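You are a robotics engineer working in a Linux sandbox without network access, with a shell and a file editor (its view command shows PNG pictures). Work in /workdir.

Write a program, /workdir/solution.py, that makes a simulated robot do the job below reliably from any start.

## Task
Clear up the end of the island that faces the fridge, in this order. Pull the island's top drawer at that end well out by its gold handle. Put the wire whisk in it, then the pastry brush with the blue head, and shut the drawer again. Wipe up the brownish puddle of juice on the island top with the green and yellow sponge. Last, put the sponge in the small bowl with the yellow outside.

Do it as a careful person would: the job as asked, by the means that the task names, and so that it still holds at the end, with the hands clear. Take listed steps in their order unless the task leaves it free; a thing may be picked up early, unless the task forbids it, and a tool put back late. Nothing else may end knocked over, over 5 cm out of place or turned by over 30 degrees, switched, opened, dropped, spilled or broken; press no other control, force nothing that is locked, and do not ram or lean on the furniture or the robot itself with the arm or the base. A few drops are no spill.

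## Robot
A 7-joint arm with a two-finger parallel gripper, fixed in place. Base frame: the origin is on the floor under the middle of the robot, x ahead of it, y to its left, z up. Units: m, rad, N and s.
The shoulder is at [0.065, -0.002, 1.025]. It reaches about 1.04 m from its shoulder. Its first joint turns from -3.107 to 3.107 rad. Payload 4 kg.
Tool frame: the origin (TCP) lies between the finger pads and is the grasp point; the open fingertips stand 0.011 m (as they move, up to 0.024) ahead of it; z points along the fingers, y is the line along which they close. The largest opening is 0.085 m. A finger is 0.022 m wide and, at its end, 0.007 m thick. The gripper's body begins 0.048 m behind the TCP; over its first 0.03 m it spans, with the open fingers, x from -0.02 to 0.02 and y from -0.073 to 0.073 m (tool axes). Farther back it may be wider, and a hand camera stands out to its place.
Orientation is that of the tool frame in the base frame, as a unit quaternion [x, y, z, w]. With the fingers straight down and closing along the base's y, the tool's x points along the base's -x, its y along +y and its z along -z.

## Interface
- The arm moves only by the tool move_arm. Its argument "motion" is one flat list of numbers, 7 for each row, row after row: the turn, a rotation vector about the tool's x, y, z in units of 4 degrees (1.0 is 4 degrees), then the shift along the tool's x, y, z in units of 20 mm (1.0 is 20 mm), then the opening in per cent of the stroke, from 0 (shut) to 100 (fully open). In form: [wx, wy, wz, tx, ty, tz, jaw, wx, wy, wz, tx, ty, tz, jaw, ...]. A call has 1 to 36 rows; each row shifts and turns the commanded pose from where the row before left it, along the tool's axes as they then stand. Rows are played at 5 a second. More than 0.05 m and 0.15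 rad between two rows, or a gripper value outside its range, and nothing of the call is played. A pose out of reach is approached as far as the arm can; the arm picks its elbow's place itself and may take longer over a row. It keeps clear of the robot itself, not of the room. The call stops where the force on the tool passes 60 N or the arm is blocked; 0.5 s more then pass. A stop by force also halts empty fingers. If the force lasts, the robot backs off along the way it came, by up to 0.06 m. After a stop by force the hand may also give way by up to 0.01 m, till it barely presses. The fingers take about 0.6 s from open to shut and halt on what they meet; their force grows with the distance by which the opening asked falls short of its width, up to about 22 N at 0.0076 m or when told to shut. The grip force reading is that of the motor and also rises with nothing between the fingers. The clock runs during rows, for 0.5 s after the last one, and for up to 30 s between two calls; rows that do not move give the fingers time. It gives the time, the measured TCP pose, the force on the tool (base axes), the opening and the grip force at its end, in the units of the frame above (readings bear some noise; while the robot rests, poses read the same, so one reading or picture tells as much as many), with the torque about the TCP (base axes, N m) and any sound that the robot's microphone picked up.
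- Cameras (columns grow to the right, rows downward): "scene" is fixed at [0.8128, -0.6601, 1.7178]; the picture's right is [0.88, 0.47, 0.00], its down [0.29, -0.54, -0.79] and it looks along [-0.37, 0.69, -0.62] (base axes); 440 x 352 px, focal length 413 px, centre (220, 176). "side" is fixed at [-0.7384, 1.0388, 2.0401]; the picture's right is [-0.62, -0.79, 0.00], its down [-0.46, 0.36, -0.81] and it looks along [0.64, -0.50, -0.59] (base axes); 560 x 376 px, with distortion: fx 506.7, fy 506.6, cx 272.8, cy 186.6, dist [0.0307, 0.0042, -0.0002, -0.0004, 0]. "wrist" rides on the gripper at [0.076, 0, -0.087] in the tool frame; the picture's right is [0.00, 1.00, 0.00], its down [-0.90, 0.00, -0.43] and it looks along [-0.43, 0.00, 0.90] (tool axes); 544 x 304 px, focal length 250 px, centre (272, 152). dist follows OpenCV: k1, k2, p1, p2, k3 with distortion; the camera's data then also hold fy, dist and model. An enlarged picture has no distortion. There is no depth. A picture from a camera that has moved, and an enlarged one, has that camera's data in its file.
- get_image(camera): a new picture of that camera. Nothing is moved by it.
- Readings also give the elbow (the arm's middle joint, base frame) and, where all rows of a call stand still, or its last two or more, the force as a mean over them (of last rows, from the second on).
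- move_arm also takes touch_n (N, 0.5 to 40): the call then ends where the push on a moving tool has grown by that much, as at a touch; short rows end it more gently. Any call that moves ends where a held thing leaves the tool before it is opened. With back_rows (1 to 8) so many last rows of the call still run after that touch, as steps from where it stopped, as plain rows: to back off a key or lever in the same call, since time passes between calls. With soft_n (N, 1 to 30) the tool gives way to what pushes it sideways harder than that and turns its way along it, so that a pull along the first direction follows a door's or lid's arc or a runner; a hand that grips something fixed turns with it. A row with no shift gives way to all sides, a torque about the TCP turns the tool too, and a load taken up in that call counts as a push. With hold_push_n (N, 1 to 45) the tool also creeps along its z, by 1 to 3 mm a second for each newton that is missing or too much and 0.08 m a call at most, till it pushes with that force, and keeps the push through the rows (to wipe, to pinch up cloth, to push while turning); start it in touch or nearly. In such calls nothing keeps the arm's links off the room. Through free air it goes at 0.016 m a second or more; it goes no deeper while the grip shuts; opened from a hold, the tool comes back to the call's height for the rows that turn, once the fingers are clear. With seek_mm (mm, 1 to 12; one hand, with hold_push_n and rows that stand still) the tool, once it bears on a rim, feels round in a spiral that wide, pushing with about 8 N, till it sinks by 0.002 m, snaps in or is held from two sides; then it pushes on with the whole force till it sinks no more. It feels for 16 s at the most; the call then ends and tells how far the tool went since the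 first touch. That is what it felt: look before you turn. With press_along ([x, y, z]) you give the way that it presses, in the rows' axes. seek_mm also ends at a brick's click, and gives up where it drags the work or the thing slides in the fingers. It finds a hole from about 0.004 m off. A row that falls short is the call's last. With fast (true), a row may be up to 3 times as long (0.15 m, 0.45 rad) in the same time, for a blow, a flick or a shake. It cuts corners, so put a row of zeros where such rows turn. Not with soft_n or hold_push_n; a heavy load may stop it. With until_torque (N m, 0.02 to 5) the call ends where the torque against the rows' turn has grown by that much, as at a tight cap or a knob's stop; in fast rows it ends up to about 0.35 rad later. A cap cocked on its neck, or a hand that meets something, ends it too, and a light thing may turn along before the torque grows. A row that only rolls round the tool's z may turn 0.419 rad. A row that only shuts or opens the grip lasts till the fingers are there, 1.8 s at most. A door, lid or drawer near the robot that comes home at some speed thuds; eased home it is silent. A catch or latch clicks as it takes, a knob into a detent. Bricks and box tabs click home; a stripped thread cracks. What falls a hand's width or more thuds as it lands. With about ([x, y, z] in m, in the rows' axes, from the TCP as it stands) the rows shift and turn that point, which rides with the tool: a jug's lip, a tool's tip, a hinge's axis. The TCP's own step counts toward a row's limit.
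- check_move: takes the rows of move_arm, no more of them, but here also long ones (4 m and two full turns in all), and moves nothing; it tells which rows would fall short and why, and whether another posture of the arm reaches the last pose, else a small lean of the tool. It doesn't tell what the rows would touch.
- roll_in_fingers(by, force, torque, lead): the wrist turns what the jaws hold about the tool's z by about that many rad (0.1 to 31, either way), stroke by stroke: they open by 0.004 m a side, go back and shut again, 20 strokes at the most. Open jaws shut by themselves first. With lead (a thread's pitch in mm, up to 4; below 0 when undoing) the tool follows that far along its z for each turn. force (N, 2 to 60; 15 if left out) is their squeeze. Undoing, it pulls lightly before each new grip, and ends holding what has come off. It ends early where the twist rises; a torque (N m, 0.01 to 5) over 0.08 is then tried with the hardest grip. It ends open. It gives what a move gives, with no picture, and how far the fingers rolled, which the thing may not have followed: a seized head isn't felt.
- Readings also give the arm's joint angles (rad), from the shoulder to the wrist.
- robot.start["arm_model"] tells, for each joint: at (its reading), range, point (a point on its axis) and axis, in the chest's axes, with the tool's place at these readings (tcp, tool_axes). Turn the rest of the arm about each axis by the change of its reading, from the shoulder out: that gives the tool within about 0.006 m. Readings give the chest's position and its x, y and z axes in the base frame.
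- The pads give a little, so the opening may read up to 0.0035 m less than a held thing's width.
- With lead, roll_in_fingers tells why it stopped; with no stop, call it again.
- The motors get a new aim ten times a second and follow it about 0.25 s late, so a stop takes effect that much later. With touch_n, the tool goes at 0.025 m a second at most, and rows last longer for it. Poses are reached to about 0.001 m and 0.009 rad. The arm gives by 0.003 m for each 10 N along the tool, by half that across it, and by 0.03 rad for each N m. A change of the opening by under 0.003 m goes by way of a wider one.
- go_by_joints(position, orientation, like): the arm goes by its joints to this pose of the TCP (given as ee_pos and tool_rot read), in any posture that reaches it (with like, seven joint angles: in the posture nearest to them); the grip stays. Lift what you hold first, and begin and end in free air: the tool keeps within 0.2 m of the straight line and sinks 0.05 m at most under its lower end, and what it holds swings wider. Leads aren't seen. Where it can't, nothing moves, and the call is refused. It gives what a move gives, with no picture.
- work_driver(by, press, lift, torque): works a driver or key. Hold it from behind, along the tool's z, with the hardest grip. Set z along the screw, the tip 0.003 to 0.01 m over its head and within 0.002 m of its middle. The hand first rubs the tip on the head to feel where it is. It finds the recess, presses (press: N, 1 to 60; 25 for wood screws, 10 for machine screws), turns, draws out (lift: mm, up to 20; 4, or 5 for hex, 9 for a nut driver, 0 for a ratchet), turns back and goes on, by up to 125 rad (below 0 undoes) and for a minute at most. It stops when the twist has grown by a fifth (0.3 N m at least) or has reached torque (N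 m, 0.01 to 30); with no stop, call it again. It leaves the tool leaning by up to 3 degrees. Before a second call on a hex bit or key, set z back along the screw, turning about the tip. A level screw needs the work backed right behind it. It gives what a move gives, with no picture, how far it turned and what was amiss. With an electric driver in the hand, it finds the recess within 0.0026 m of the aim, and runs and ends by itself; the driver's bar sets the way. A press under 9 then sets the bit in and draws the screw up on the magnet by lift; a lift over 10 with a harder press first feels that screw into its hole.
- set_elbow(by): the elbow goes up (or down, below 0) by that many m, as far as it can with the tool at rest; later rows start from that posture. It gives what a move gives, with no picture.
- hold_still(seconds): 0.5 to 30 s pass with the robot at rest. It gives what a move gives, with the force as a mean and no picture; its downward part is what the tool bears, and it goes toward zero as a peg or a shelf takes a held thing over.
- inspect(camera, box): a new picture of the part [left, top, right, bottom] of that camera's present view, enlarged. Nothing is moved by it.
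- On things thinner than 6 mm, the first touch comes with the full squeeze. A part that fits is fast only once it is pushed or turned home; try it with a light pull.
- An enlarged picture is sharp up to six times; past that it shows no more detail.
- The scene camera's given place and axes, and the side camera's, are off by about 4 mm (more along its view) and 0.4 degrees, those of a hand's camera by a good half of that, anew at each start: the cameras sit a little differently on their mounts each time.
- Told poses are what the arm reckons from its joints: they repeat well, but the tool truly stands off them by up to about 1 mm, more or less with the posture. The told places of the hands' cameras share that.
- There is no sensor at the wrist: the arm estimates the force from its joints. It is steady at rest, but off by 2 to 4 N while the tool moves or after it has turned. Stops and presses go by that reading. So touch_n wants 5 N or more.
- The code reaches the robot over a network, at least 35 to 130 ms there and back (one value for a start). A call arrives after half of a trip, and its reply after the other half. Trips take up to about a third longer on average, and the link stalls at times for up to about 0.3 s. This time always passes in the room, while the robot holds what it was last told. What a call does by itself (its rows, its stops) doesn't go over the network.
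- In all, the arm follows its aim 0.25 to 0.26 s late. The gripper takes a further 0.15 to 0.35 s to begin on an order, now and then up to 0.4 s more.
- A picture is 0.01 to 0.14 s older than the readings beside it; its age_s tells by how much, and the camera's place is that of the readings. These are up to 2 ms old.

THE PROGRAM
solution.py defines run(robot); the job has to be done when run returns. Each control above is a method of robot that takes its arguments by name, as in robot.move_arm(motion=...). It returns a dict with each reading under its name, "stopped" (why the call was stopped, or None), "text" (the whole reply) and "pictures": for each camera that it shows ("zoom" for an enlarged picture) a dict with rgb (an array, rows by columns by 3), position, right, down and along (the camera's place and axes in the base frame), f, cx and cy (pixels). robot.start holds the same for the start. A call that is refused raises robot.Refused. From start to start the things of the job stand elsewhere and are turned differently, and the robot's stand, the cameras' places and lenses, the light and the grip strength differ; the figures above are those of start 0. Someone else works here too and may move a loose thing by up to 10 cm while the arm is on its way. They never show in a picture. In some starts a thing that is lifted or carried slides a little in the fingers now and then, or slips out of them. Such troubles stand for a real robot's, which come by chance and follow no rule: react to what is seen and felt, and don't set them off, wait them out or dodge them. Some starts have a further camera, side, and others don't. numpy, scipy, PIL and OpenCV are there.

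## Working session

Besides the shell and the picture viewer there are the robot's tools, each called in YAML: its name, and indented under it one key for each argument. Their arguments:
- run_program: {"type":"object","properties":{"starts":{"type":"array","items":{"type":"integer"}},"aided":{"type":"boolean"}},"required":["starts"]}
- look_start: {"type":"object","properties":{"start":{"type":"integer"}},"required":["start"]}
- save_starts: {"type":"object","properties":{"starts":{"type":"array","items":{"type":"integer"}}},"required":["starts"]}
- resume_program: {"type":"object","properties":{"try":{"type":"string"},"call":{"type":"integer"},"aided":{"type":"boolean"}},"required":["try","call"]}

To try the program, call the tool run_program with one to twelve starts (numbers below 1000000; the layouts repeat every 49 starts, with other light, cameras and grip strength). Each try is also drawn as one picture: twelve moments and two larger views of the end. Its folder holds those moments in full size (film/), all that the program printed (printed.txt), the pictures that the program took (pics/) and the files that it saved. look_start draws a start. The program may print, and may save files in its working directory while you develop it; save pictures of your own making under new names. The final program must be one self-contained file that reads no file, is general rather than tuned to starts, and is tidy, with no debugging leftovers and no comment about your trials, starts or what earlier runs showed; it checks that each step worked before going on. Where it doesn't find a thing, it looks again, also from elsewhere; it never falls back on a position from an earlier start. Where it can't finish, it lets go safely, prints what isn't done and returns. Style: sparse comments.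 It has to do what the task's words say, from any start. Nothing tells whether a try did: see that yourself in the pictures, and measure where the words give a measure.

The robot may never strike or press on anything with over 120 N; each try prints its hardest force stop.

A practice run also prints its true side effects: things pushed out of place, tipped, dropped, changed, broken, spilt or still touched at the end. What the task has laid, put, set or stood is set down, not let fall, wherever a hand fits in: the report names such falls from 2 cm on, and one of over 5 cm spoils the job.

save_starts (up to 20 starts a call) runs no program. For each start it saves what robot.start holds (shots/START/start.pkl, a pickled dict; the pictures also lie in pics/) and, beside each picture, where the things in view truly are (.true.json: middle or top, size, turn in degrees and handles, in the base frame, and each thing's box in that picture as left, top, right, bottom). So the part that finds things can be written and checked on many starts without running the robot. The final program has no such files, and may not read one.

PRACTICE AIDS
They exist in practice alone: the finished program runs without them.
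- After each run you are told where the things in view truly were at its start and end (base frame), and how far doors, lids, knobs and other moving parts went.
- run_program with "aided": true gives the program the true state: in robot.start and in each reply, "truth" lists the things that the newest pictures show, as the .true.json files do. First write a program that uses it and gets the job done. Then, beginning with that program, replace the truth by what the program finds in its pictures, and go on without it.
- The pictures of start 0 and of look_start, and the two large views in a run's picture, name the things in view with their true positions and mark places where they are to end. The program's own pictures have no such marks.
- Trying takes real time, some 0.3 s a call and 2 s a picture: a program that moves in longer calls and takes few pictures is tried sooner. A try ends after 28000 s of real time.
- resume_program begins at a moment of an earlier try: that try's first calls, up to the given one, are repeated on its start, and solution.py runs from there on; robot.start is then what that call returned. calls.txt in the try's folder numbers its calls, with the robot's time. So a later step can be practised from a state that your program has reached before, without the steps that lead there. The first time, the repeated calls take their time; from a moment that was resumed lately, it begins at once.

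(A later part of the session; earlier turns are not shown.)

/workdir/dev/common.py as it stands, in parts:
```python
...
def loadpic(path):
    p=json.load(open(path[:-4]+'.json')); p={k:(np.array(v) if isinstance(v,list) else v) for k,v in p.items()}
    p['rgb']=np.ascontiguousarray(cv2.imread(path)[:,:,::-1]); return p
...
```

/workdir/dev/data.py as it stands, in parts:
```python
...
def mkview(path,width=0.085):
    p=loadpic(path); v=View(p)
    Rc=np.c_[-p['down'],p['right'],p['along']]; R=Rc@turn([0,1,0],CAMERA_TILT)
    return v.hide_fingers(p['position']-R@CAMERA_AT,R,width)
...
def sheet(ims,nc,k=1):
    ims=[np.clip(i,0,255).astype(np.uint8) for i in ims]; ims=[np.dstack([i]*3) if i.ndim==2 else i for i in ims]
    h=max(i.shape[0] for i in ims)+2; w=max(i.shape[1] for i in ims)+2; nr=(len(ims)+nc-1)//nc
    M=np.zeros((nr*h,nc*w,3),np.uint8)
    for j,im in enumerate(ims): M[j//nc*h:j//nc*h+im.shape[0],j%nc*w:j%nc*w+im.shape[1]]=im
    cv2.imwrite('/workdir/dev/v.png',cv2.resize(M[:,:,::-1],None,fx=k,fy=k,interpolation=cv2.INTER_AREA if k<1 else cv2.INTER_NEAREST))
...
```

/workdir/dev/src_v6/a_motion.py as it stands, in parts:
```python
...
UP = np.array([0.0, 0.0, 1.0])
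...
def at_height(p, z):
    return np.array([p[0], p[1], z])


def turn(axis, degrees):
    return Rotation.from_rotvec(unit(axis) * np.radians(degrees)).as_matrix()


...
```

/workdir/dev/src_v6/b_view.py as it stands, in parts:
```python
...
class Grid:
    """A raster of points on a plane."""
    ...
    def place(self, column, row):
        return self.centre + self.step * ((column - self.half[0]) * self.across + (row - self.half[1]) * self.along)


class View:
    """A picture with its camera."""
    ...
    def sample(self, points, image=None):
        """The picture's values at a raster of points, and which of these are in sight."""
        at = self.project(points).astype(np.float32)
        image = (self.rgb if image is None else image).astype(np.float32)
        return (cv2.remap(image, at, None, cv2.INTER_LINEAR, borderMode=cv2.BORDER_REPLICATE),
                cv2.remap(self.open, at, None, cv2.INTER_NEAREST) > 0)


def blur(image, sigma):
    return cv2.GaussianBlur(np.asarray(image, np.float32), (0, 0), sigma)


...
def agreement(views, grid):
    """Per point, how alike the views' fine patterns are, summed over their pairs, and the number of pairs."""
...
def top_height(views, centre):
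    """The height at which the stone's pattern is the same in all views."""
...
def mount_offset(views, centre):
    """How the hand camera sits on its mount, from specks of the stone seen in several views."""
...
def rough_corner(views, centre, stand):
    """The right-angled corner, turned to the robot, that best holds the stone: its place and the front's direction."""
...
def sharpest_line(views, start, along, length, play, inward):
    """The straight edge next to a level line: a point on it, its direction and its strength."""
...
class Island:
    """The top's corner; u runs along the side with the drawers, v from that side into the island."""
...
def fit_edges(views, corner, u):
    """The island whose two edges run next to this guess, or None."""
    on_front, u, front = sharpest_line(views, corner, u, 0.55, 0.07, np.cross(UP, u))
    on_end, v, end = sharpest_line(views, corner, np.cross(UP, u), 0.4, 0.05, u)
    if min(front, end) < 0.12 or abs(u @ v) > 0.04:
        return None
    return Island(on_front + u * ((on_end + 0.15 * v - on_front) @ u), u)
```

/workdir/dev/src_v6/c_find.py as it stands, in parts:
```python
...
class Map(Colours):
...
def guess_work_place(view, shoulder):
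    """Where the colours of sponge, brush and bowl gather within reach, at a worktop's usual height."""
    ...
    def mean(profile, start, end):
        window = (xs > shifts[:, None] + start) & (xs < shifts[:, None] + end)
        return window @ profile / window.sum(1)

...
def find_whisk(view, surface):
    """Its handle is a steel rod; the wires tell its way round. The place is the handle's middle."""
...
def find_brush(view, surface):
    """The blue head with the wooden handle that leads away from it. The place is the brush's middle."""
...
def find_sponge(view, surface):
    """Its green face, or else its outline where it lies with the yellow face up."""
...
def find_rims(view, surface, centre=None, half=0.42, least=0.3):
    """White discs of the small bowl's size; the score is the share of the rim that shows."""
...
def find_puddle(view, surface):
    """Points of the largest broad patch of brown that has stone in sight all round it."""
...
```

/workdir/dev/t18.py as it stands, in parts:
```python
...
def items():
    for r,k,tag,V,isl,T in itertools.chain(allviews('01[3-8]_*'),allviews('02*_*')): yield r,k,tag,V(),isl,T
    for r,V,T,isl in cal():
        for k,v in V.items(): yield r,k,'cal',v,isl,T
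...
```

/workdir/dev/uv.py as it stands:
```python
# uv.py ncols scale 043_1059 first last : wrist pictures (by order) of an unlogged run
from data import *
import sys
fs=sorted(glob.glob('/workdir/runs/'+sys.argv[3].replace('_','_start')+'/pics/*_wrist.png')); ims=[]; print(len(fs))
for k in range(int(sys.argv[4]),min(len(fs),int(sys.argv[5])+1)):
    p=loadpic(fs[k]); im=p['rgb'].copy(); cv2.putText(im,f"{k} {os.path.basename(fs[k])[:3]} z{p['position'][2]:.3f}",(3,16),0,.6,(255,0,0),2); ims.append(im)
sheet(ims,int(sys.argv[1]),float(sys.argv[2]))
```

```bash
cd /workdir/dev; cat data.py; cat mk.sh; cat ed.py; python3 uv.py 4 0.7 060_1209 0 90; grep -n "def guess_work_place" -A28 ../solution.py; sed -n 1055,1086p ../solution.py
```

```text
from common import *
import glob,os,time
exec(''.join(open(f).read() for f in sorted(glob.glob('/workdir/dev/src/[a-y]_*.py'))))
def mkview(path,width=0.085):
    p=loadpic(path); v=View(p)
    Rc=np.c_[-p['down'],p['right'],p['along']]; R=Rc@turn([0,1,0],CAMERA_TILT)
    return v.hide_fingers(p['position']-R@CAMERA_AT,R,width)
def runs(pat='00[89]_*'):
    for d in sorted(glob.glob('/workdir/runs/'+pat)):
        if not os.path.exists(d+'/meta.pkl'): continue
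        m=pickle.load(open(d+'/meta.pkl','rb')); fs=sorted(glob.glob(d+'/pics/*_wrist.png'))[1:]
        V={t[0]:mkview(f) for t,f in zip(m['pics'],fs)}
        T=m['truth']; dr=T['left top drawer']; h=np.array(dr['handles'][0]); v=-unit(dr['axis']); u=np.cross(v,UP)
        yield d.split('start')[1],V,T,h,u,v
def sheet(ims,nc,k=1):
    ims=[np.clip(i,0,255).astype(np.uint8) for i in ims]; ims=[np.dstack([i]*3) if i.ndim==2 else i for i in ims]
    h=max(i.shape[0] for i in ims)+2; w=max(i.shape[1] for i in ims)+2; nr=(len(ims)+nc-1)//nc
    M=np.zeros((nr*h,nc*w,3),np.uint8)
    for j,im in enumerate(ims): M[j//nc*h:j//nc*h+im.shape[0],j%nc*w:j%nc*w+im.shape[1]]=im
    cv2.imwrite('/workdir/dev/v.png',cv2.resize(M[:,:,::-1],None,fx=k,fy=k,interpolation=cv2.INTER_AREA if k<1 else cv2.INTER_NEAREST))
def err(s,t,off=0.):
    if s is None: return '   --    '
    if 'yaw' in t: a=turn(UP,t['yaw'])@[1,0,0]; per=360
    else: c=np.array(t['corners']); a=unit(level(max([c[1]-c[0],c[2]-c[1]],key=np.linalg.norm))); per=180
    d=s.place-(np.array(t['centre'])+a*off); an=(np.degrees(np.arctan2(np.cross(a,s.axis)[2],a@s.axis))+per/2)%per-per/2
    return f"{d@a*1e3:3.0f}{d@np.cross(UP,a)*1e3:3.0f}"+('   ' if 'bowl' in t['name'] else f"{an:4.0f}")+f"({s.score:.2f})"
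def cal():
    for (n,V,T,h,u,v),(m,c,uu) in zip(runs(),pickle.load(open('/workdir/dev/cal.pkl','rb'))):
        yield n,{k:x.mounted(m) for k,x in V.items()},T,Island(c,uu)
def pics(d):
    d='/workdir/runs/'+d; m=pickle.load(open(d+'/meta.pkl','rb')); fs=sorted(glob.glob(d+'/pics/*_wrist.png'))[1:]
    return {t[1]:f for t,f in zip([t for t in m['pics'] if t[2]=='wrist'],fs)},m
def allviews(pat='01[3-9]_*'):
    """(run, call, tag, view, island, truth) of every wrist picture"""
    for d in sorted(glob.glob('/workdir/runs/'+pat)):
        if not os.path.exists(d+'/meta.pkl'): continue
        n=os.path.basename(d); P,m=pics(n); e=m.get('extra')
        if not e or not e['island']: continue
        isl=Island(*e['island']); T={}
        for tag,k,c,pos,tr in m['pics'][::-1]:
            for t in tr or []: T[t['name']]=t
        for tag,k,c,pos,tr in m['pics']:
            for t in tr or []: T[t['name']]=t
            if c=='wrist': yield n.replace('start',''),k,tag,(lambda f=P[k],w=0.085: mkview(f,w).mounted(e['mount'])),isl,{**m['truth'],**T,'_now':[t['name'] for t in tr or []]}
def saved():
    for r,k,tag,vd,ii,T in pickle.load(open('/tmp/views.pkl','rb')):
        v=View.__new__(View); v.__dict__=vd; yield r,k,tag,v,Island(*ii),T
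def close(kind,name):
    for w,tag,r,k,vd,ii,t in pickle.load(open('/tmp/close.pkl','rb')):
        if (w,tag)==(kind,name):
            v=View.__new__(View); v.__dict__=vd; yield r,k,v,Island(*ii),t
#!/bin/sh
cd /workdir/dev
if [ -z "$1" ]; then cat src/[a-y]_*.py > ../solution.py
elif [ "$1" = full ]; then cat src/[a-z]_*.py rfull.py $2 > ../solution.py
else (cat src/[a-z]_*.py rbase.py $2; echo "STEPS=[globals().get('x_'+s,s) for s in '$1'.split()]") > ../solution.py; fi
python3 -m py_compile ../solution.py && rm -rf ../__pycache__
def sub(f,a,b):
    f='/workdir/dev/src/'+{'A':'a_motion.py','B':'b_view.py','C':'c_find.py','D':'d_things.py','J':'e_job.py','F':'f_run.py'}[f]
    s=open(f).read(); assert s.count(a)==1,(f,a,s.count(a)); open(f,'w').write(s.replace(a,b))
19
631:def guess_work_place(view, shoulder):
632-    """Where the colours of sponge, brush and bowl gather within reach, at a worktop's usual height."""
633-    colours, spots = Colours(blur(view.rgb, 0.7)), []
634-    for name, least, most in (("green", 0.0015, 0.012), ("blue", 0.0002, 0.004), ("bright_yellow", 0.0003, 0.015)):
635-        for blob in blobs(morph(getattr(colours, name), cv2.MORPH_CLOSE, 3), 6)[:40]:
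636-            pixel = np.array(ndimage.center_of_mass(blob)[::-1])
637-            place, right, below = view.onto(pixel + [[0, 0], [1, 0], [0, 1]], USUAL_TOP + 0.02)
638-            area = blob.sum() * np.linalg.norm(np.cross(right - place, below - place))
639-            if least < area < most and 0.24 < np.linalg.norm(level(place - shoulder)) < 1.1:
640-                spots.append((name, place))
641-    groups = []
642-    for name, place in sorted(spots, key=lambda spot: np.linalg.norm(spot[1] - shoulder)):
643-        nearest_last = sorted(spots, key=lambda spot: -np.linalg.norm(spot[1] - place))
644-        if name == "green":
645-            groups.append({n: p for n, p in nearest_last if np.linalg.norm(p - place) < 0.55})
646-    group = max(groups, key=len, default={})
647-    if len(group) < 2:
648-        return None
649-    return at_height((group["green"] + group.get("blue", group["green"])) / 2, USUAL_TOP)
650-
651-
652-def climb(score, pose):
653-    simplex = np.array(pose, float) + np.r_[np.zeros((1, 3)), np.diag([1.5, 1.5, 0.05])]
654-    result = optimize.minimize(lambda x: -score(x), pose, method="Nelder-Mead",
655-                               options={"initial_simplex": simplex, "xatol": 0.002, "maxfev": 200})
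656-    return result.x, -result.fun
657-
658-
659-def whisk_along(flat, steel, light, pose):

# ---------------------------------------------------------------- the job

class Job:
    def __init__(self, robot):
        self.robot, self.arm = robot, Arm(robot)
        self.mount = np.zeros(6)
        self.views = [View(picture) for name, picture in robot.start["pictures"].items() if name != "wrist"]
        self.island = self.drawer = self.bowl = self.puddle = self.hold = self.set_down_at = None
        self.sighted = {}

    # ------------------------------------------------------------ looking

    def surroundings(self):
        """What the arm keeps off on its ways: the island, the low things on it and the tall ones at its back."""
        if self.island is None:
            return [Box([-2, -2, 0], [2, 2, USUAL_TOP + 0.09])]
        box = self.island.box
        return [box([0, 0, -1], [3, 1, 0]), box([0.02, 0.03, 0], [3, 1, 0.055]), box([0, 0.66, 0], [3, 1, 0.24]),
                *([self.drawer.bulk()] if self.drawer else [])]

    def neighbours(self, thing):
        shapes = [Balls(other.balls, sight.place, lying(sight.axis))
                  for other, sight in self.sighted.items() if other is not thing]
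        return shapes + ([] if self.bowl is None else [Balls(BOWL_BALLS, self.bowl, np.eye(3))])

    def picture(self):
        view = View(self.robot.get_image(camera="wrist")["pictures"]["wrist"]).mounted(self.mount)
        if self.hold:
            view.hide(Balls(self.hold.load(), self.arm.p, self.arm.rot))
        return view.hide_fingers(self.arm.p, self.arm.rot, self.arm.width)
```

View /workdir/dev/v.png

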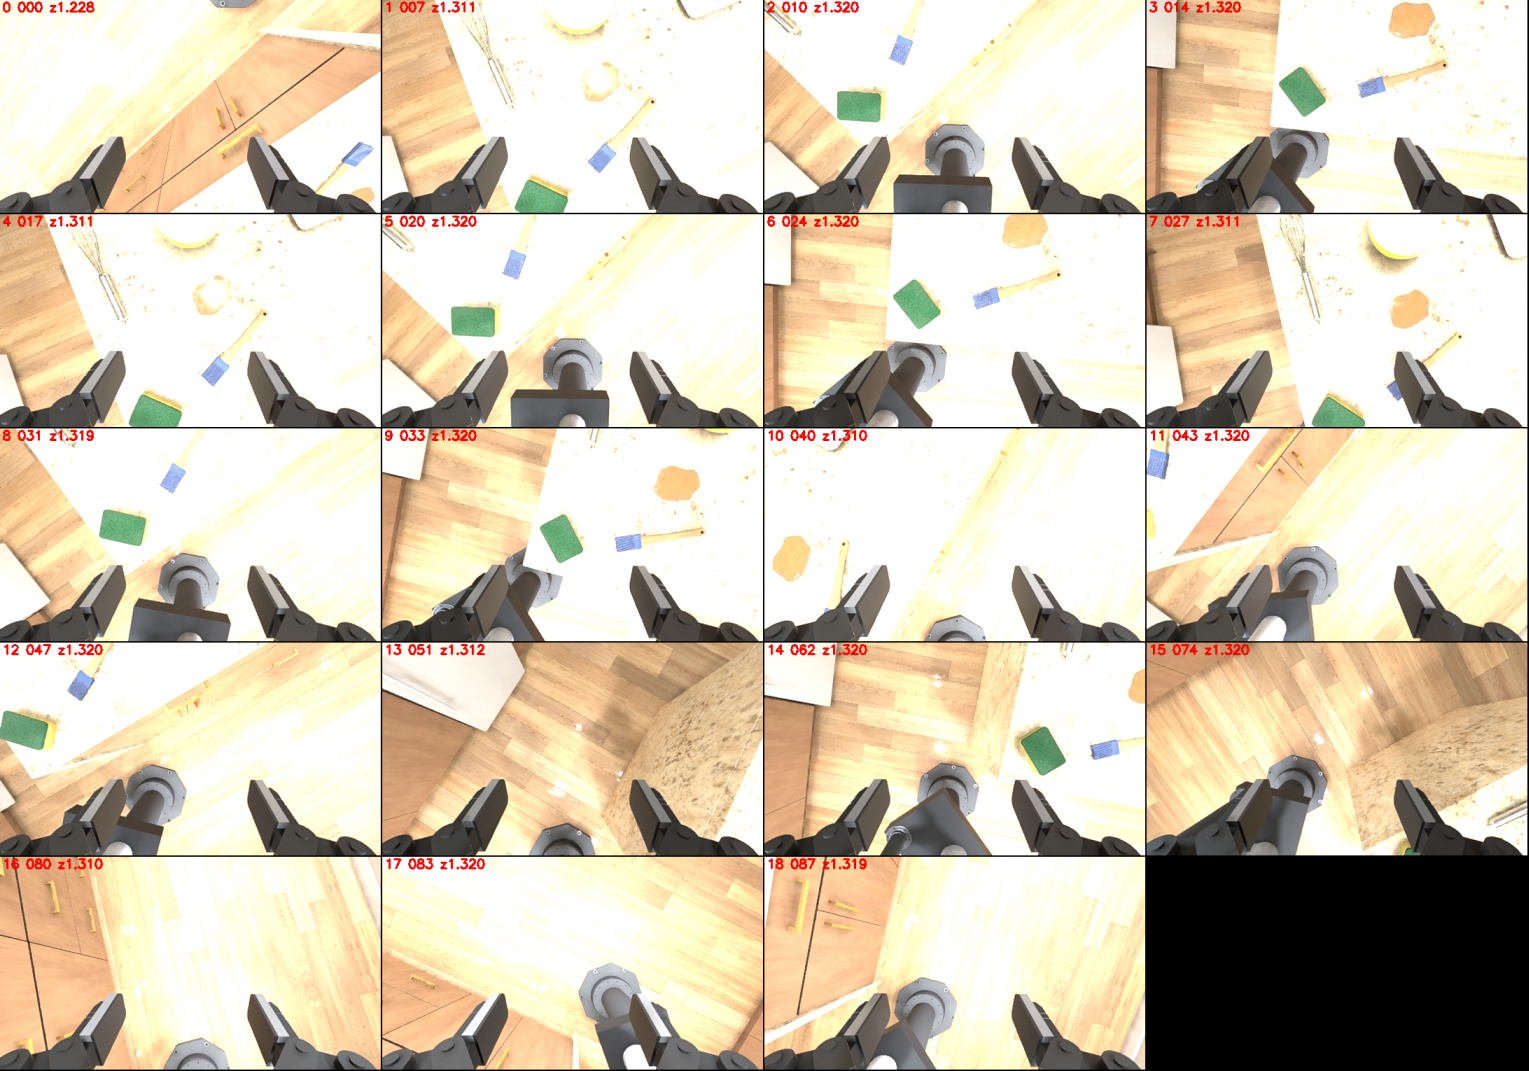

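```bash
cd /workdir/dev; cat common.py; cat > x6.py <<'E'
from common import *
import glob,os
seen={}
for d in sorted(glob.glob('/workdir/runs/*_start*')):
    n=d.split('start')[1]
    fs=sorted(glob.glob(d+'/pics/*_wrist.png'))
    if len(fs)<4 or not os.path.basename(fs[0]).startswith('000') or not os.path.basename(fs[1]).startswith('00'): continue
    im=cv2.imread(fs[1])[20:180,200:420,::-1].reshape(-1,3)
    seen[n]=(np.median(im,0),(im>=250).all(1).mean(),(im[:,1]>=250).mean(),os.path.basename(d))
print(len(seen))
for n,(m,a,g,d) in sorted(seen.items(),key=lambda t:-t[1][2])[:30]: print(d,m,round(a,2),round(g,2))
print()
for n,(m,a,g,d) in sorted(seen.items(),key=lambda t:t[1][0][1])[:6]: print(d,m,round(a,2),round(g,2))
print(np.percentile([v[0][1] for v in seen.values()],[1,10,25,50,75,90,99]))
E
python3 x6.py; ls ../shots | wc -l; df -h /workdir /tmp | tail -2
```

```text
import pickle,json,glob,numpy as np
def load(i):
    s=pickle.load(open(f'/workdir/shots/{i}/start.pkl','rb'))
    T={}
    for f in glob.glob(f'/workdir/shots/{i}/pics/*.true.json'):
        for t in json.load(open(f))['things']: T[t['name']]=t
    return s,T
import cv2
np.set_printoptions(precision=3,suppress=True,linewidth=250)
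def ray(p,px):
    px=np.atleast_2d(np.array(px,float))
    x=(px[:,0]-p['cx'])/p['f']; y=(px[:,1]-p['cy'])/p.get('fy',p['f'])
    if p.get('dist') is not None:
        q=cv2.undistortPoints(np.c_[x,y][:,None],np.eye(3),np.array(p['dist'],float))[:,0]; x,y=q.T
    return np.array(p['along'])+x[:,None]*np.array(p['right'])+y[:,None]*np.array(p['down'])
def hit(p,px,axis,val):
    d=ray(p,px); o=np.array(p['position']); return o+d*((val-o[axis])/d[:,axis])[:,None]
def loadpic(path):
    p=json.load(open(path[:-4]+'.json')); p={k:(np.array(v) if isinstance(v,list) else v) for k,v in p.items()}
    p['rgb']=np.ascontiguousarray(cv2.imread(path)[:,:,::-1]); return p
def proj(p,X):
    X=np.atleast_2d(X)-p['position']; z=X@p['along']; x=X@p['right']/z; y=X@p['down']/z
    if p.get('dist') is not None:
        k1,k2,p1,p2,k3=p['dist']; r=x*x+y*y; g=1+k1*r+k2*r*r; x,y=x*g+2*p1*x*y+p2*(r+2*x*x),y*g+p1*(r+2*y*y)+2*p2*x*y
    return np.c_[x*p['f']+p['cx'],y*p.get('fy',p['f'])+p['cy']]
def tri(obs):
    A=np.zeros((3,3)); b=np.zeros(3)
    for p,px in obs:
        d=ray(p,px)[0]; d/=np.linalg.norm(d); M=np.eye(3)-np.outer(d,d); A+=M; b+=M@p['position']
    X=np.linalg.solve(A,b); return X,[float(np.round(np.linalg.norm(proj(p,X)[0]-px),1)) for p,px in obs]
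287
060_start1209 [255. 255. 254.] 0.76 0.94
038_start129 [255. 249. 198.] 0.04 0.5
016_start0 [253. 242. 197.] 0.05 0.42
046_start549 [253. 240. 203.] 0.06 0.41
028_start162 [254. 242. 208.] 0.05 0.39
020_start53 [254. 237. 193.] 0.04 0.37
059_start1204 [253. 236. 199.] 0.03 0.31
056_start1171 [253. 234. 183.] 0.02 0.29
028_start142 [253. 233. 186.] 0.01 0.25
031_start2 [252. 233. 184.] 0.02 0.25
049_start1121 [253. 231. 179.] 0.0 0.22
060_start1214 [250. 229. 180.] 0.02 0.21
055_start1165 [251. 224. 174.] 0.02 0.21
060_start1210 [250. 228. 186.] 0.04 0.19
038_start345 [242. 228. 193.] 0.03 0.19
054_start1146 [233. 221. 186.] 0.04 0.18
021_start106 [253. 226. 175.] 0.02 0.18
034_start288 [244. 228. 188.] 0.01 0.18
018_start79 [251. 227. 190.] 0.03 0.18
023_start138 [252. 225. 181.] 0.04 0.18
048_start1109 [252. 229. 182.] 0.02 0.17
048_start1111 [245. 226. 185.] 0.01 0.17
047_start1106 [244. 228. 189.] 0.02 0.17
045_start406 [250. 219. 175.] 0.02 0.15
035_start313 [230. 213. 181.] 0.04 0.15
051_start1137 [236. 215. 173.] 0.03 0.15
023_start139 [235. 215. 178.] 0.04 0.15
040_start1040 [230. 226. 196.] 0.0 0.14
043_start1055 [248. 223. 183.] 0.03 0.14
022_start136 [227. 222. 183.] 0.01 0.14

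059_start1198 [170. 147. 121.] 0.0 0.0
051_start1143 [167. 148. 116.] 0.0 0.0
054_start1149 [181. 155. 121.] 0.0 0.0
017_start9 [172. 156. 131.] 0.0 0.0
048_start1114 [173. 156. 125.] 0.0 0.0
046_start443 [185. 157. 124.] 0.0 0.0
[155.86 177.   186.   198.   210.   221.   242.  ]
121
/dev/vda        252G  8.0G   74G  10% /
/dev/vda        252G  8.0G   74G  10% /
```

```bash
cd /workdir/dev; cat > x7.py <<'E'
from data import *
d='/workdir/runs/060_start1209/pics/'
sheet([loadpic(d+f)['rgb'] for f in ('000_scene.png','000_side.png','007_wrist.png','014_wrist.png')],2,1.4)
E
python3 x7.py; sed -n 600,630p ../solution.py; sed -n 659,860p ../solution.py
```

```text
    score: float = 1.0


class Map(Colours):
    """A view laid flat on a level plane above a surface."""

    def __init__(self, view, surface, height, step, centre=None, half=0.42):
        centre = surface.point(0.36, 0.34) if centre is None else centre
        self.surface = surface
        self.grid = Grid(at_height(centre, surface.top + height), half, step, surface.u)
        self.rgb, self.seen = view.sample(self.grid.points)
        self.on_top = self.seen & surface.holds(self.grid.points)
        super().__init__(self.rgb, self.on_top)

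    def juice(self):
        return (blur(self.red, 0.7) > 0.1) & (blur(self.yellow, 0.7) > 0.09) & self.on_top & ~self.bright_yellow

    def glare(self):
        return morph(blur(self.greyness() * (self.light > 0), 3) > 0.9, cv2.MORPH_DILATE, 15)

    def strip(self, image, pose, xs, ys):
        """The image along a strip at pose (column, row, angle); xs and ys in metres."""
        x, y = np.meshgrid(np.divide(xs, self.grid.step), np.divide(ys, self.grid.step))
        c, s = np.cos(pose[2]), np.sin(pose[2])
        return ndimage.map_coordinates(image, [pose[1] + s * x + c * y, pose[0] + c * x - s * y], order=1)

    def sighting(self, pose, score):
        axis = np.cos(pose[2]) * self.grid.across + np.sin(pose[2]) * self.grid.along
        return Sighting(at_height(self.grid.place(*pose[:2]), self.surface.top), axis, score)


def whisk_along(flat, steel, light, pose):
    """Slide a whisk along this line; gives its score there, how well handle and wires show, and its pose."""
    step = flat.grid.step
    xs, shifts = np.arange(-0.2, 0.26, step), np.arange(-0.066, 0.0661, step)
    left, middle, right = (flat.strip(steel, pose, xs, ys).mean(0)
                           for ys in ([-0.015, -0.012], np.linspace(-0.008, 0.008, 7), [0.012, 0.015]))
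    rod = middle - np.minimum(left, right)
    patch = flat.strip(light, pose, xs, np.arange(-0.021, 0.0211, step))
    across, along = (np.nan_to_num(np.abs(ndimage.convolve(patch, kernel))).mean(0)
                     for kernel in (np.outer([1, -2, 1], [0.2] * 5), np.outer([0.2] * 5, [1, -2, 1])))

    def mean(profile, start, end):
        window = (xs > shifts[:, None] + start) & (xs < shifts[:, None] + end)
        return window @ profile / window.sum(1)

    def lines(start, end):
        return mean(across - along, start, end) / (mean(across + along, start, end) + 0.02)

    handle, wires = mean(middle - np.maximum(left, right), -0.058, 0.058), lines(0.075, 0.19)
    butt = mean(rod, -0.058, -0.04) - mean(rod, -0.082, -0.064) - np.maximum(lines(-0.12, -0.075), 0)
    score = mean(rod, -0.058, 0.058) + wires + butt / 2
    k = score.argmax()
    return score[k], handle[k], wires[k], pose + shifts[k] / step * np.array([np.cos(pose[2]), np.sin(pose[2]), 0])


def find_whisk(view, surface):
    """Its handle is a steel rod; the wires tell its way round. The place is the handle's middle."""
    flat = Map(view, surface, 0.014, 0.0015)
    steel = blur(flat.steeliness() * flat.seen, 0.6)
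    light = np.where(flat.seen & surface.holds(flat.grid.points, 0.015), flat.light, np.nan)
    coarse = blur(steel, 1)[::2, ::2]
    x, y = np.meshgrid(*[np.arange(-22, 23) * 0.003] * 2)
    angles, rods = np.radians(np.arange(0, 180, 6)), []
    for angle in angles:
        along, across = x * np.cos(angle) + y * np.sin(angle), y * np.cos(angle) - x * np.sin(angle)
        band = ((np.abs(along) < 0.055) & (np.abs(across) < 0.007)).astype(np.float32)
        middle = cv2.filter2D(coarse, -1, band / band.sum())
        aside = np.round([7 * np.cos(angle), -7 * np.sin(angle)]).astype(int)
        rods.append(middle - np.maximum(np.roll(middle, aside, (0, 1)), np.roll(middle, -aside, (0, 1))))
    fit = np.max(rods, 0) * np.isfinite(light[::2, ::2])
    length = np.linspace(-0.054, 0.054, 37)

    def rod(pose):
        return (flat.strip(steel, pose, length, np.linspace(-0.008, 0.008, 7)).mean()
                - flat.strip(steel, pose, length, [-0.015, -0.012, 0.012, 0.015]).mean())

    found = []
    for _ in range(4):
        row, column = np.unravel_index(fit.argmax(), fit.shape)
        if fit[row, column] < 0.25:
            break
        line, _ = climb(rod, [2 * column, 2 * row, angles[np.argmax([r[row, column] for r in rods])]])
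        score, handle, wires, pose = max((whisk_along(flat, steel, light, line + [0, 0, half]) for half in (0, np.pi)),
                                         key=lambda match: match[0])
        in_sight = flat.strip(flat.seen.astype(float), pose, np.linspace(-0.085, 0.13, 40), [-0.01, 0.01]).min()
        sight = flat.sighting(pose, score + handle + wires)
        if handle > 0.2 and wires > 0.22 and sight.score > 1.7 and in_sight > 0.9 and surface.holds(sight.place, 0.015):
            found.append(sight)
        cv2.circle(fit, (int(column), int(row)), 14, 0, -1)
    return max(found, key=lambda s: s.score, default=None)


def find_brush(view, surface):
    """The blue head with the wooden handle that leads away from it. The place is the brush's middle."""
    flat = Map(view, surface, 0.008, 0.0015)
    length, found = np.linspace(-0.095, 0.035, 40), []
    for head in blobs(morph(flat.blue & flat.seen, cv2.MORPH_CLOSE, 5), 350)[:4]:
        shape = blur(np.where(head, 1, np.where(flat.on_top, flat.woodenness(), 0.3)), 0.8)
        blueness = blur(head, 1.5)

        def handle(pose):
            return (flat.strip(shape, pose, length, np.linspace(-0.008, 0.008, 5)).mean()
                    - flat.strip(shape, pose, length, [-0.016, -0.013, 0.013, 0.016]).mean())

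        def whole(pose):
            return handle(pose) + flat.strip(blueness, pose, np.linspace(0.047, 0.103, 15), [-0.017, 0, 0.017]).mean()

        row, column = ndimage.center_of_mass(head)
        back = 0.075 / flat.grid.step
        pose, score = climb(whole, max(([column - back * np.cos(a), row - back * np.sin(a), a]
                                        for a in np.radians(np.arange(0, 360, 3))), key=whole))
        if head.sum() < 1600 and handle(pose) > 0.25 and surface.holds(flat.grid.place(*pose[:2]), -0.01):
            found.append(flat.sighting(pose, score))
    return max(found, key=lambda s: s.score, default=None)


def find_sponge(view, surface):
    """Its green face, or else its outline where it lies with the yellow face up."""
    flat = Map(view, surface, SPONGE_SIZE[2], 0.0015)
    near_top = flat.seen & surface.holds(flat.grid.points, -0.04)
    for worth, mask in ((1.0, flat.green), (0.5, flat.sponginess())):
        for blob in blobs(morph(morph(mask & near_top, cv2.MORPH_CLOSE, 5), cv2.MORPH_OPEN, 5), 1200):
            (column, row), size, degrees = cv2.minAreaRect(cv2.findNonZero(blob.astype(np.uint8)))
            off = np.abs(np.sort(size)[::-1] * flat.grid.step - SPONGE_SIZE[:2]).max()
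            if off < 0.014 / worth and blob.sum() > 0.8 * size[0] * size[1]:
                return flat.sighting([column, row, np.radians(degrees + 90 * (size[0] < size[1]))], worth - 10 * off)
    return None


def yellow_outside(views, place):
    """The share of yellow round a bowl's rim at this place, in the view that shows most of it."""
    grid = Grid(place + UP * BOWL_HEIGHT, 0.2, 0.002)
    ring = np.abs(np.hypot(grid.x, grid.y) - BOWL_RADIUS) < 0.016
    samples = (view.sample(grid.points) for view in views)
    return max((Colours(rgb, seen).bright_yellow & seen)[ring].mean() for rgb, seen in samples)


def rim_share(view, place):
    """The share of a bowl's rim at this place that shows as pale within a yellower edge, and the share in sight."""
    spokes = Rotation.from_rotvec(np.outer(np.radians(np.arange(360)), UP)).apply([1, 0, 0])
    radii = BOWL_RADIUS + np.arange(-0.013, 0.0051, 0.001)
    rgb, seen = view.sample(place + BOWL_HEIGHT * UP + spokes[:, None] * radii[:, None])
    _, red, yellow = (tone.reshape(60, 6, -1).mean(1) for tone in tones(rgb))
    seen = seen.reshape(60, -1).all(1) & (red.min(1) > -0.15)
    inside, edge = yellow[:, :7], yellow[:, 9:].max(1)
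    return (seen & (edge > inside.mean(1) + 0.04 + 2 * np.ptp(inside, axis=1))).mean(), seen.mean()


def find_rims(view, surface, centre=None, half=0.42, least=0.3):
    """White discs of the small bowl's size; the score is the share of the rim that shows."""
    flat = Map(view, surface, BOWL_HEIGHT, 0.002, centre, half)
    grey = np.where(flat.seen & ~morph(flat.green, cv2.MORPH_DILATE, 5), flat.greyness(), np.nan)
    slopes = np.nan_to_num(np.gradient(blur(grey, 0.7))).astype(np.float32)
    offsets = np.mgrid[-42:43, -42:43] * 0.002
    ring = np.exp(-((np.hypot(*offsets) - BOWL_RADIUS + 0.003) / 0.003) ** 2)
    fit = surface.holds(flat.grid.points) * sum(cv2.filter2D(slope, -1, -ring * offset)
                                                for slope, offset in zip(slopes, offsets))
    for _ in range(4):
        row, column = np.unravel_index(fit.argmax(), fit.shape)
        rim = flat.sighting([column, row, 0], 0)
        rim.score, in_sight = rim_share(view, rim.place)
        if rim.score > max(least, 0.6 * in_sight):
            yield rim
        cv2.circle(fit, (int(column), int(row)), 25, 0, -1)


def find_puddle(view, surface):
    """Points of the largest broad patch of brown that has stone in sight all round it."""
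    flat = Map(view, surface, 0.001, 0.002)
    inland = flat.seen & surface.holds(flat.grid.points, 0.006)
    for blob in blobs(morph(flat.juice(), cv2.MORPH_OPEN, 5), 300):
        with_glints = ndimage.binary_fill_holes(morph(blob, cv2.MORPH_CLOSE, 15))
        whole = inland[morph(blob, cv2.MORPH_DILATE, 5)].all()
        if whole and ndimage.distance_transform_edt(with_glints).max() > 9 and np.median(flat.red[blob]) < 0.35:
            return flat.grid.points[with_glints]
    return None


def bare_spots(view, surface, near):
    """Places by the front edge where nothing lies, the barest and nearest first."""
    flat = Map(view, surface, 0.0, 0.002)
    tint = np.maximum(np.abs(blur(flat.red, 1)) / 0.07, np.abs(blur(flat.yellow, 1)) / 0.1)
    odd = morph(tint > max(1, 2.5 * np.median(tint[flat.on_top])), cv2.MORPH_OPEN, 7)
    room = ndimage.distance_transform_edt(flat.on_top & ~odd) * flat.grid.step
    worth = 1 + np.minimum(room, 0.07) - 0.2 * np.linalg.norm(flat.grid.points - near, axis=-1)
    worth *= (room > 0.035) & (surface.local(flat.grid.points)[..., 1] < 0.2)
    while worth.any():
        row, column = np.unravel_index(worth.argmax(), worth.shape)
        yield flat.grid.place(column, row)
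        cv2.circle(worth, (int(column), int(row)), 30, 0, -1)


def find_bar(view, island, out):
    """The topmost level gold bar nearest to the island's end, as seen against an upright plane so far out."""
    grid = Grid(island.point(0.45, -out, -0.17), (0.42, 0.125), 0.001, island.u, -UP)
    rgb, seen = view.sample(grid.points)
    gold = morph((blur(Colours(rgb, seen).yellow, 0.8) > 0.11) & seen, cv2.MORPH_CLOSE, 5)
    bars = []
    for blob in blobs(cv2.morphologyEx(gold.astype(np.uint8), cv2.MORPH_OPEN, np.ones((1, 61), np.uint8)), 500):
        rows, columns = np.nonzero(blob)
        whole = seen[morph(blob, cv2.MORPH_DILATE, 5)].all()
        if whole and 100 < np.ptp(columns) < 220 and 9 < len(rows) / np.ptp(columns) < 35:
            bars.append(grid.place((columns.min() + columns.max()) / 2, rows.mean()))
    return min(bars, key=lambda p: island.local(p) @ [1, 0, -1], default=None)


def cross_rays(origins, points):
    """Where lines of sight meet, and how far the worst of them passes by."""
    across = [np.eye(3) - np.outer(unit(p - o), unit(p - o)) for o, p in zip(origins, points)]
    meet = np.linalg.solve(sum(across), sum(a @ o for a, o in zip(across, origins)))
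    return meet, max(np.linalg.norm(a @ (meet - o)) for a, o in zip(across, origins))


# ---------------------------------------------------------------- the things' shapes

@dataclass(eq=False)
class Thing:
    """A thing to pick up, in its own axes about the place that its finder gives."""
    name: str
    find: Callable
    shade: Callable     # marks the gripped part in a picture
    span: tuple         # that part's ends,
    width: float        # its width
    height: float       # and the height of its outline
    grips: tuple        # places to grip along it, the best first
    openings: tuple
    squeezed: float     # opening that holds it
    sole: float         # height of the fingertips over its underside
    pitch: float        # best lean of the tool along it
    balls: np.ndarray

    @property
```

View /workdir/dev/v.png

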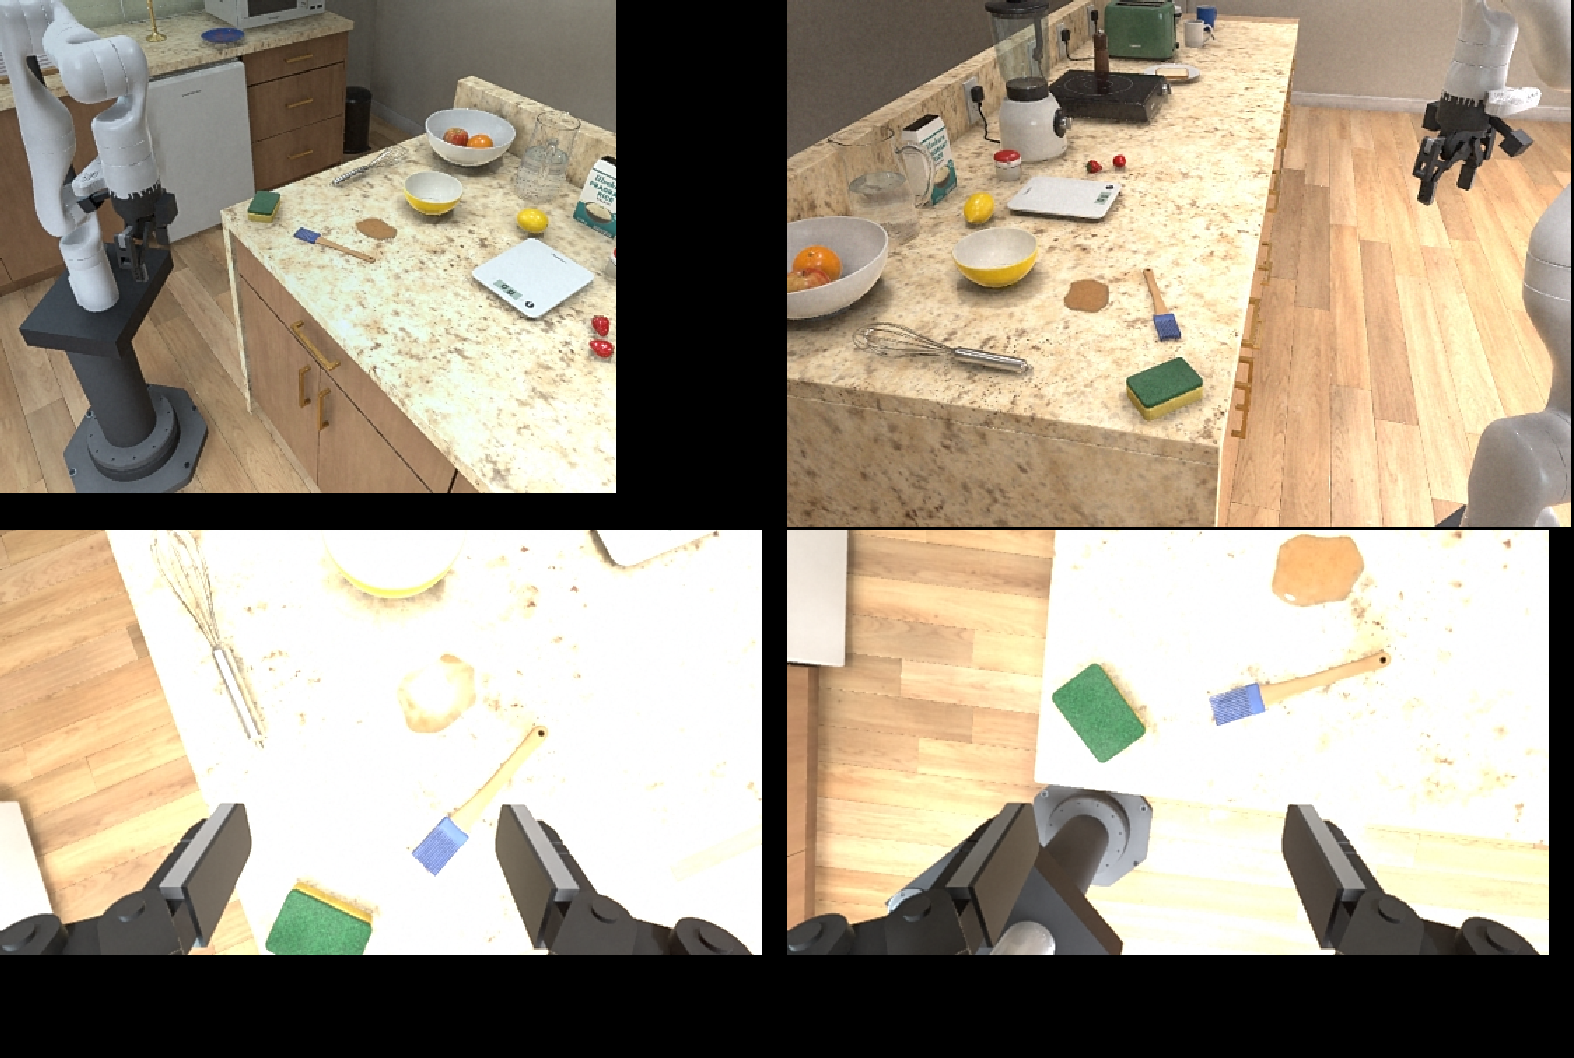

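save_starts:
  starts: [6000,6001,6002,6003,6004,6005,6006,6007,6008,6009,6010,6011,6012,6013,6014,6015,6016,6017,6018,6019]

```text
shots/6000: start.pkl, pics/000_scene.true.json, pics/000_wrist.true.json, pics/000_side.true.json
shots/6001: start.pkl, pics/000_scene.true.json, pics/000_wrist.true.json, pics/000_side.true.json
shots/6002: start.pkl, pics/000_scene.true.json, pics/000_wrist.true.json, pics/000_side.true.json
shots/6003: start.pkl, pics/000_scene.true.json, pics/000_wrist.true.json, pics/000_side.true.json
shots/6004: start.pkl, pics/000_scene.true.json, pics/000_wrist.true.json, pics/000_side.true.json
shots/6005: start.pkl, pics/000_scene.true.json, pics/000_wrist.true.json, pics/000_side.true.json
shots/6006: start.pkl, pics/000_scene.true.json, pics/000_wrist.true.json, pics/000_side.true.json
shots/6007: start.pkl, pics/000_scene.true.json, pics/000_wrist.true.json, pics/000_side.true.json
shots/6008: start.pkl, pics/000_scene.true.json, pics/000_wrist.true.json, pics/000_side.true.json
shots/6009: start.pkl, pics/000_scene.true.json, pics/000_wrist.true.json, pics/000_side.true.json
shots/6010: start.pkl, pics/000_scene.true.json, pics/000_wrist.true.json, pics/000_side.true.json
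shots/6011: start.pkl, pics/000_scene.true.json, pics/000_wrist.true.json, pics/000_side.true.json
shots/6012: start.pkl, pics/000_scene.true.json, pics/000_wrist.true.json, pics/000_side.true.json
shots/6013: start.pkl, pics/000_scene.true.json, pics/000_wrist.true.json, pics/000_side.true.json
shots/6014: start.pkl, pics/000_scene.true.json, pics/000_wrist.true.json, pics/000_side.true.json
shots/6015: start.pkl, pics/000_scene.true.json, pics/000_wrist.true.json, pics/000_side.true.json
shots/6016: start.pkl, pics/000_scene.true.json, pics/000_wrist.true.json, pics/000_side.true.json
shots/6017: start.pkl, pics/000_scene.true.json, pics/000_wrist.true.json, pics/000_side.true.json
shots/6018: start.pkl, pics/000_scene.true.json, pics/000_wrist.true.json, pics/000_side.true.json
shots/6019: start.pkl, pics/000_scene.true.json, pics/000_wrist.true.json, pics/000_side.true.json
```

```bash
cd /workdir/dev; cat > x8.py <<'E'
from common import *
import glob,os
S={}
for d in sorted(glob.glob('/workdir/runs/*_start*'))+glob.glob('/workdir/shots/*'):
    n=int(d.split('start')[-1].split('/')[-1].split('_')[0])
    f=d+'/pics/000_wrist.png'
    if n in S or not os.path.exists(f) or not os.path.exists(d+'/pics/000_scene.png'): continue
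    w=cv2.imread(f)[:190]; s=cv2.imread(d+'/pics/000_scene.png')
    S[n]=((w[...,1]>=250).mean(),(w[...,0]>=250).mean(),np.median(w[...,1]),(s[...,1]>=250).mean(),(s[...,0]>=250).mean(),np.median(s[...,1]))
print(len(S))
for k in (0,3):
    for n,v in sorted(S.items(),key=lambda t:-t[1][k])[:8]: print(n,n%49,np.round(v,2))
    print()
print([(n,v[2]) for n,v in S.items() if n%49==1209%49])
print(np.percentile([v[2] for v in S.values()],[0,1,10,50,90,99,100]))
E
python3 x8.py
```

```text
418
1209 33 [  0.65   0.28 254.     0.07   0.01 138.  ]
113 15 [  0.31   0.02 226.     0.06   0.01 161.  ]
1043 14 [  0.29   0.01 223.     0.     0.01 152.  ]
20 20 [  0.29   0.02 228.     0.02   0.01 158.  ]
1035 6 [  0.22   0.01 216.     0.06   0.02 182.  ]
193 46 [  0.22   0.01 208.     0.01   0.   157.  ]
6008 30 [  0.22   0.03 168.     0.22   0.02 185.  ]
158 11 [  0.21   0.01 153.     0.08   0.   147.  ]

1102 24 [  0.     0.   169.     0.48   0.24 243.  ]
1145 18 [  0.     0.   169.     0.3    0.05 210.  ]
5052 5 [  0.02   0.   186.     0.25   0.09 195.  ]
6008 30 [  0.22   0.03 168.     0.22   0.02 185.  ]
5041 43 [  0.     0.   171.     0.21   0.04 178.  ]
41 41 [  0.     0.   135.     0.19   0.03 179.  ]
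1159 32 [  0.12   0.02 211.     0.19   0.03 182.  ]
252 7 [  0.06   0.   182.     0.17   0.07 154.  ]

[(82, np.float64(176.0)), (131, np.float64(189.0)), (180, np.float64(154.0)), (1062, np.float64(135.0)), (1111, np.float64(200.0)), (1160, np.float64(173.0)), (1209, np.float64(254.0)), (33, np.float64(178.0)), (6011, np.float64(181.0)), (5031, np.float64(167.0))]
[109.   121.34 144.   174.   199.   215.83 254.  ]
```

```bash
cd /workdir/dev; cat > x9.py <<'E'
from data import *
d='/workdir/runs/060_start1209/pics/'
fs=sorted(glob.glob(d+'*_wrist.png'))[1:]
V=[mkview(f) for f in fs]
sh=np.array([0.065,0,1.025])
fixed=[View(loadpic(d+f)) for f in ('000_scene.png','000_side.png')]
ims=[]
for k,fx in enumerate(fixed):
    c=guess_work_place(fx,sh); views=V[3*k:3*k+3]
    h=top_height(views,c); print(c,h)
    c=at_height(c,h)
    g=Grid(c,0.55,0.003); t,p=agreement(views,g)
    ims.append(128+200*blur((t-.25*p)/np.maximum(p,1),1.5))
    for v in views:
        rgb,s=v.sample(g.points); ims.append((rgb-200)*4.6*s[...,None])
    r=rough_corner(views,c,sh); print(r)
    if r: print(fit_edges(views,*r))
    u=turn(UP,-45)@[1,0,0]
    for cc in ([0.375,0.228,0.91],):
        print(sharpest_line(views,np.array(cc),u,0.55,0.07,np.cross(UP,u)),sharpest_line(views,np.array(cc),np.cross(UP,u),0.4,0.05,u))
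    print(mount_offset(views,at_height(c,0.91)))
isl=Island(np.array([0.375,0.228,0.91]),u)
for k,v in enumerate(V[:9]):
    print(k,[ (None if s is None else (s.place.round(3),round(s.score,2))) for s in (find_whisk(v,isl),find_brush(v,isl),find_sponge(v,isl))], find_puddle(v,isl) is not None,[r.place for r in find_rims(v,isl)])
for v in fixed: print([(r.place,r.score) for r in find_rims(v,isl)])
sheet(ims,4,1)
E
python3 x9.py
```

```text
[0.513 0.18  0.9  ] 0.9150000000000001
None
(array([0.341, 0.194, 0.91 ]), array([ 0.706, -0.708,  0.   ]), np.float64(0.18253771467078145)) (array([0.363, 0.24 , 0.91 ]), array([0.707, 0.707, 0.   ]), np.float64(0.486014849798234))
[0. 0. 0. 0. 0. 0.]
[0.515 0.172 0.9  ] 0.9140000000000001
None
(array([0.341, 0.194, 0.91 ]), array([ 0.706, -0.708,  0.   ]), np.float64(0.14591479556767428)) (array([0.363, 0.24 , 0.91 ]), array([0.707, 0.707, 0.   ]), np.float64(0.44065208657694105))
[0. 0. 0. 0. 0. 0.]
0 [None, None, None] False []
1 [None, None, (array([0.448, 0.219, 0.91 ]), np.float64(0.97))] False []
2 [None, None, (array([0.447, 0.218, 0.91 ]), np.float64(0.99))] True []
3 [None, None, None] False []
4 [None, None, (array([0.448, 0.219, 0.91 ]), np.float64(0.98))] False []
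5 [None, None, (array([0.447, 0.218, 0.91 ]), np.float64(0.99))] False []
6 [None, None, None] True []
7 [None, None, (array([0.447, 0.219, 0.91 ]), np.float64(0.98))] False []
8 [None, None, (array([0.447, 0.218, 0.91 ]), np.float64(0.99))] True []
[]
[(array([0.87 , 0.302, 0.91 ]), np.float64(0.6833333333333333))]
```

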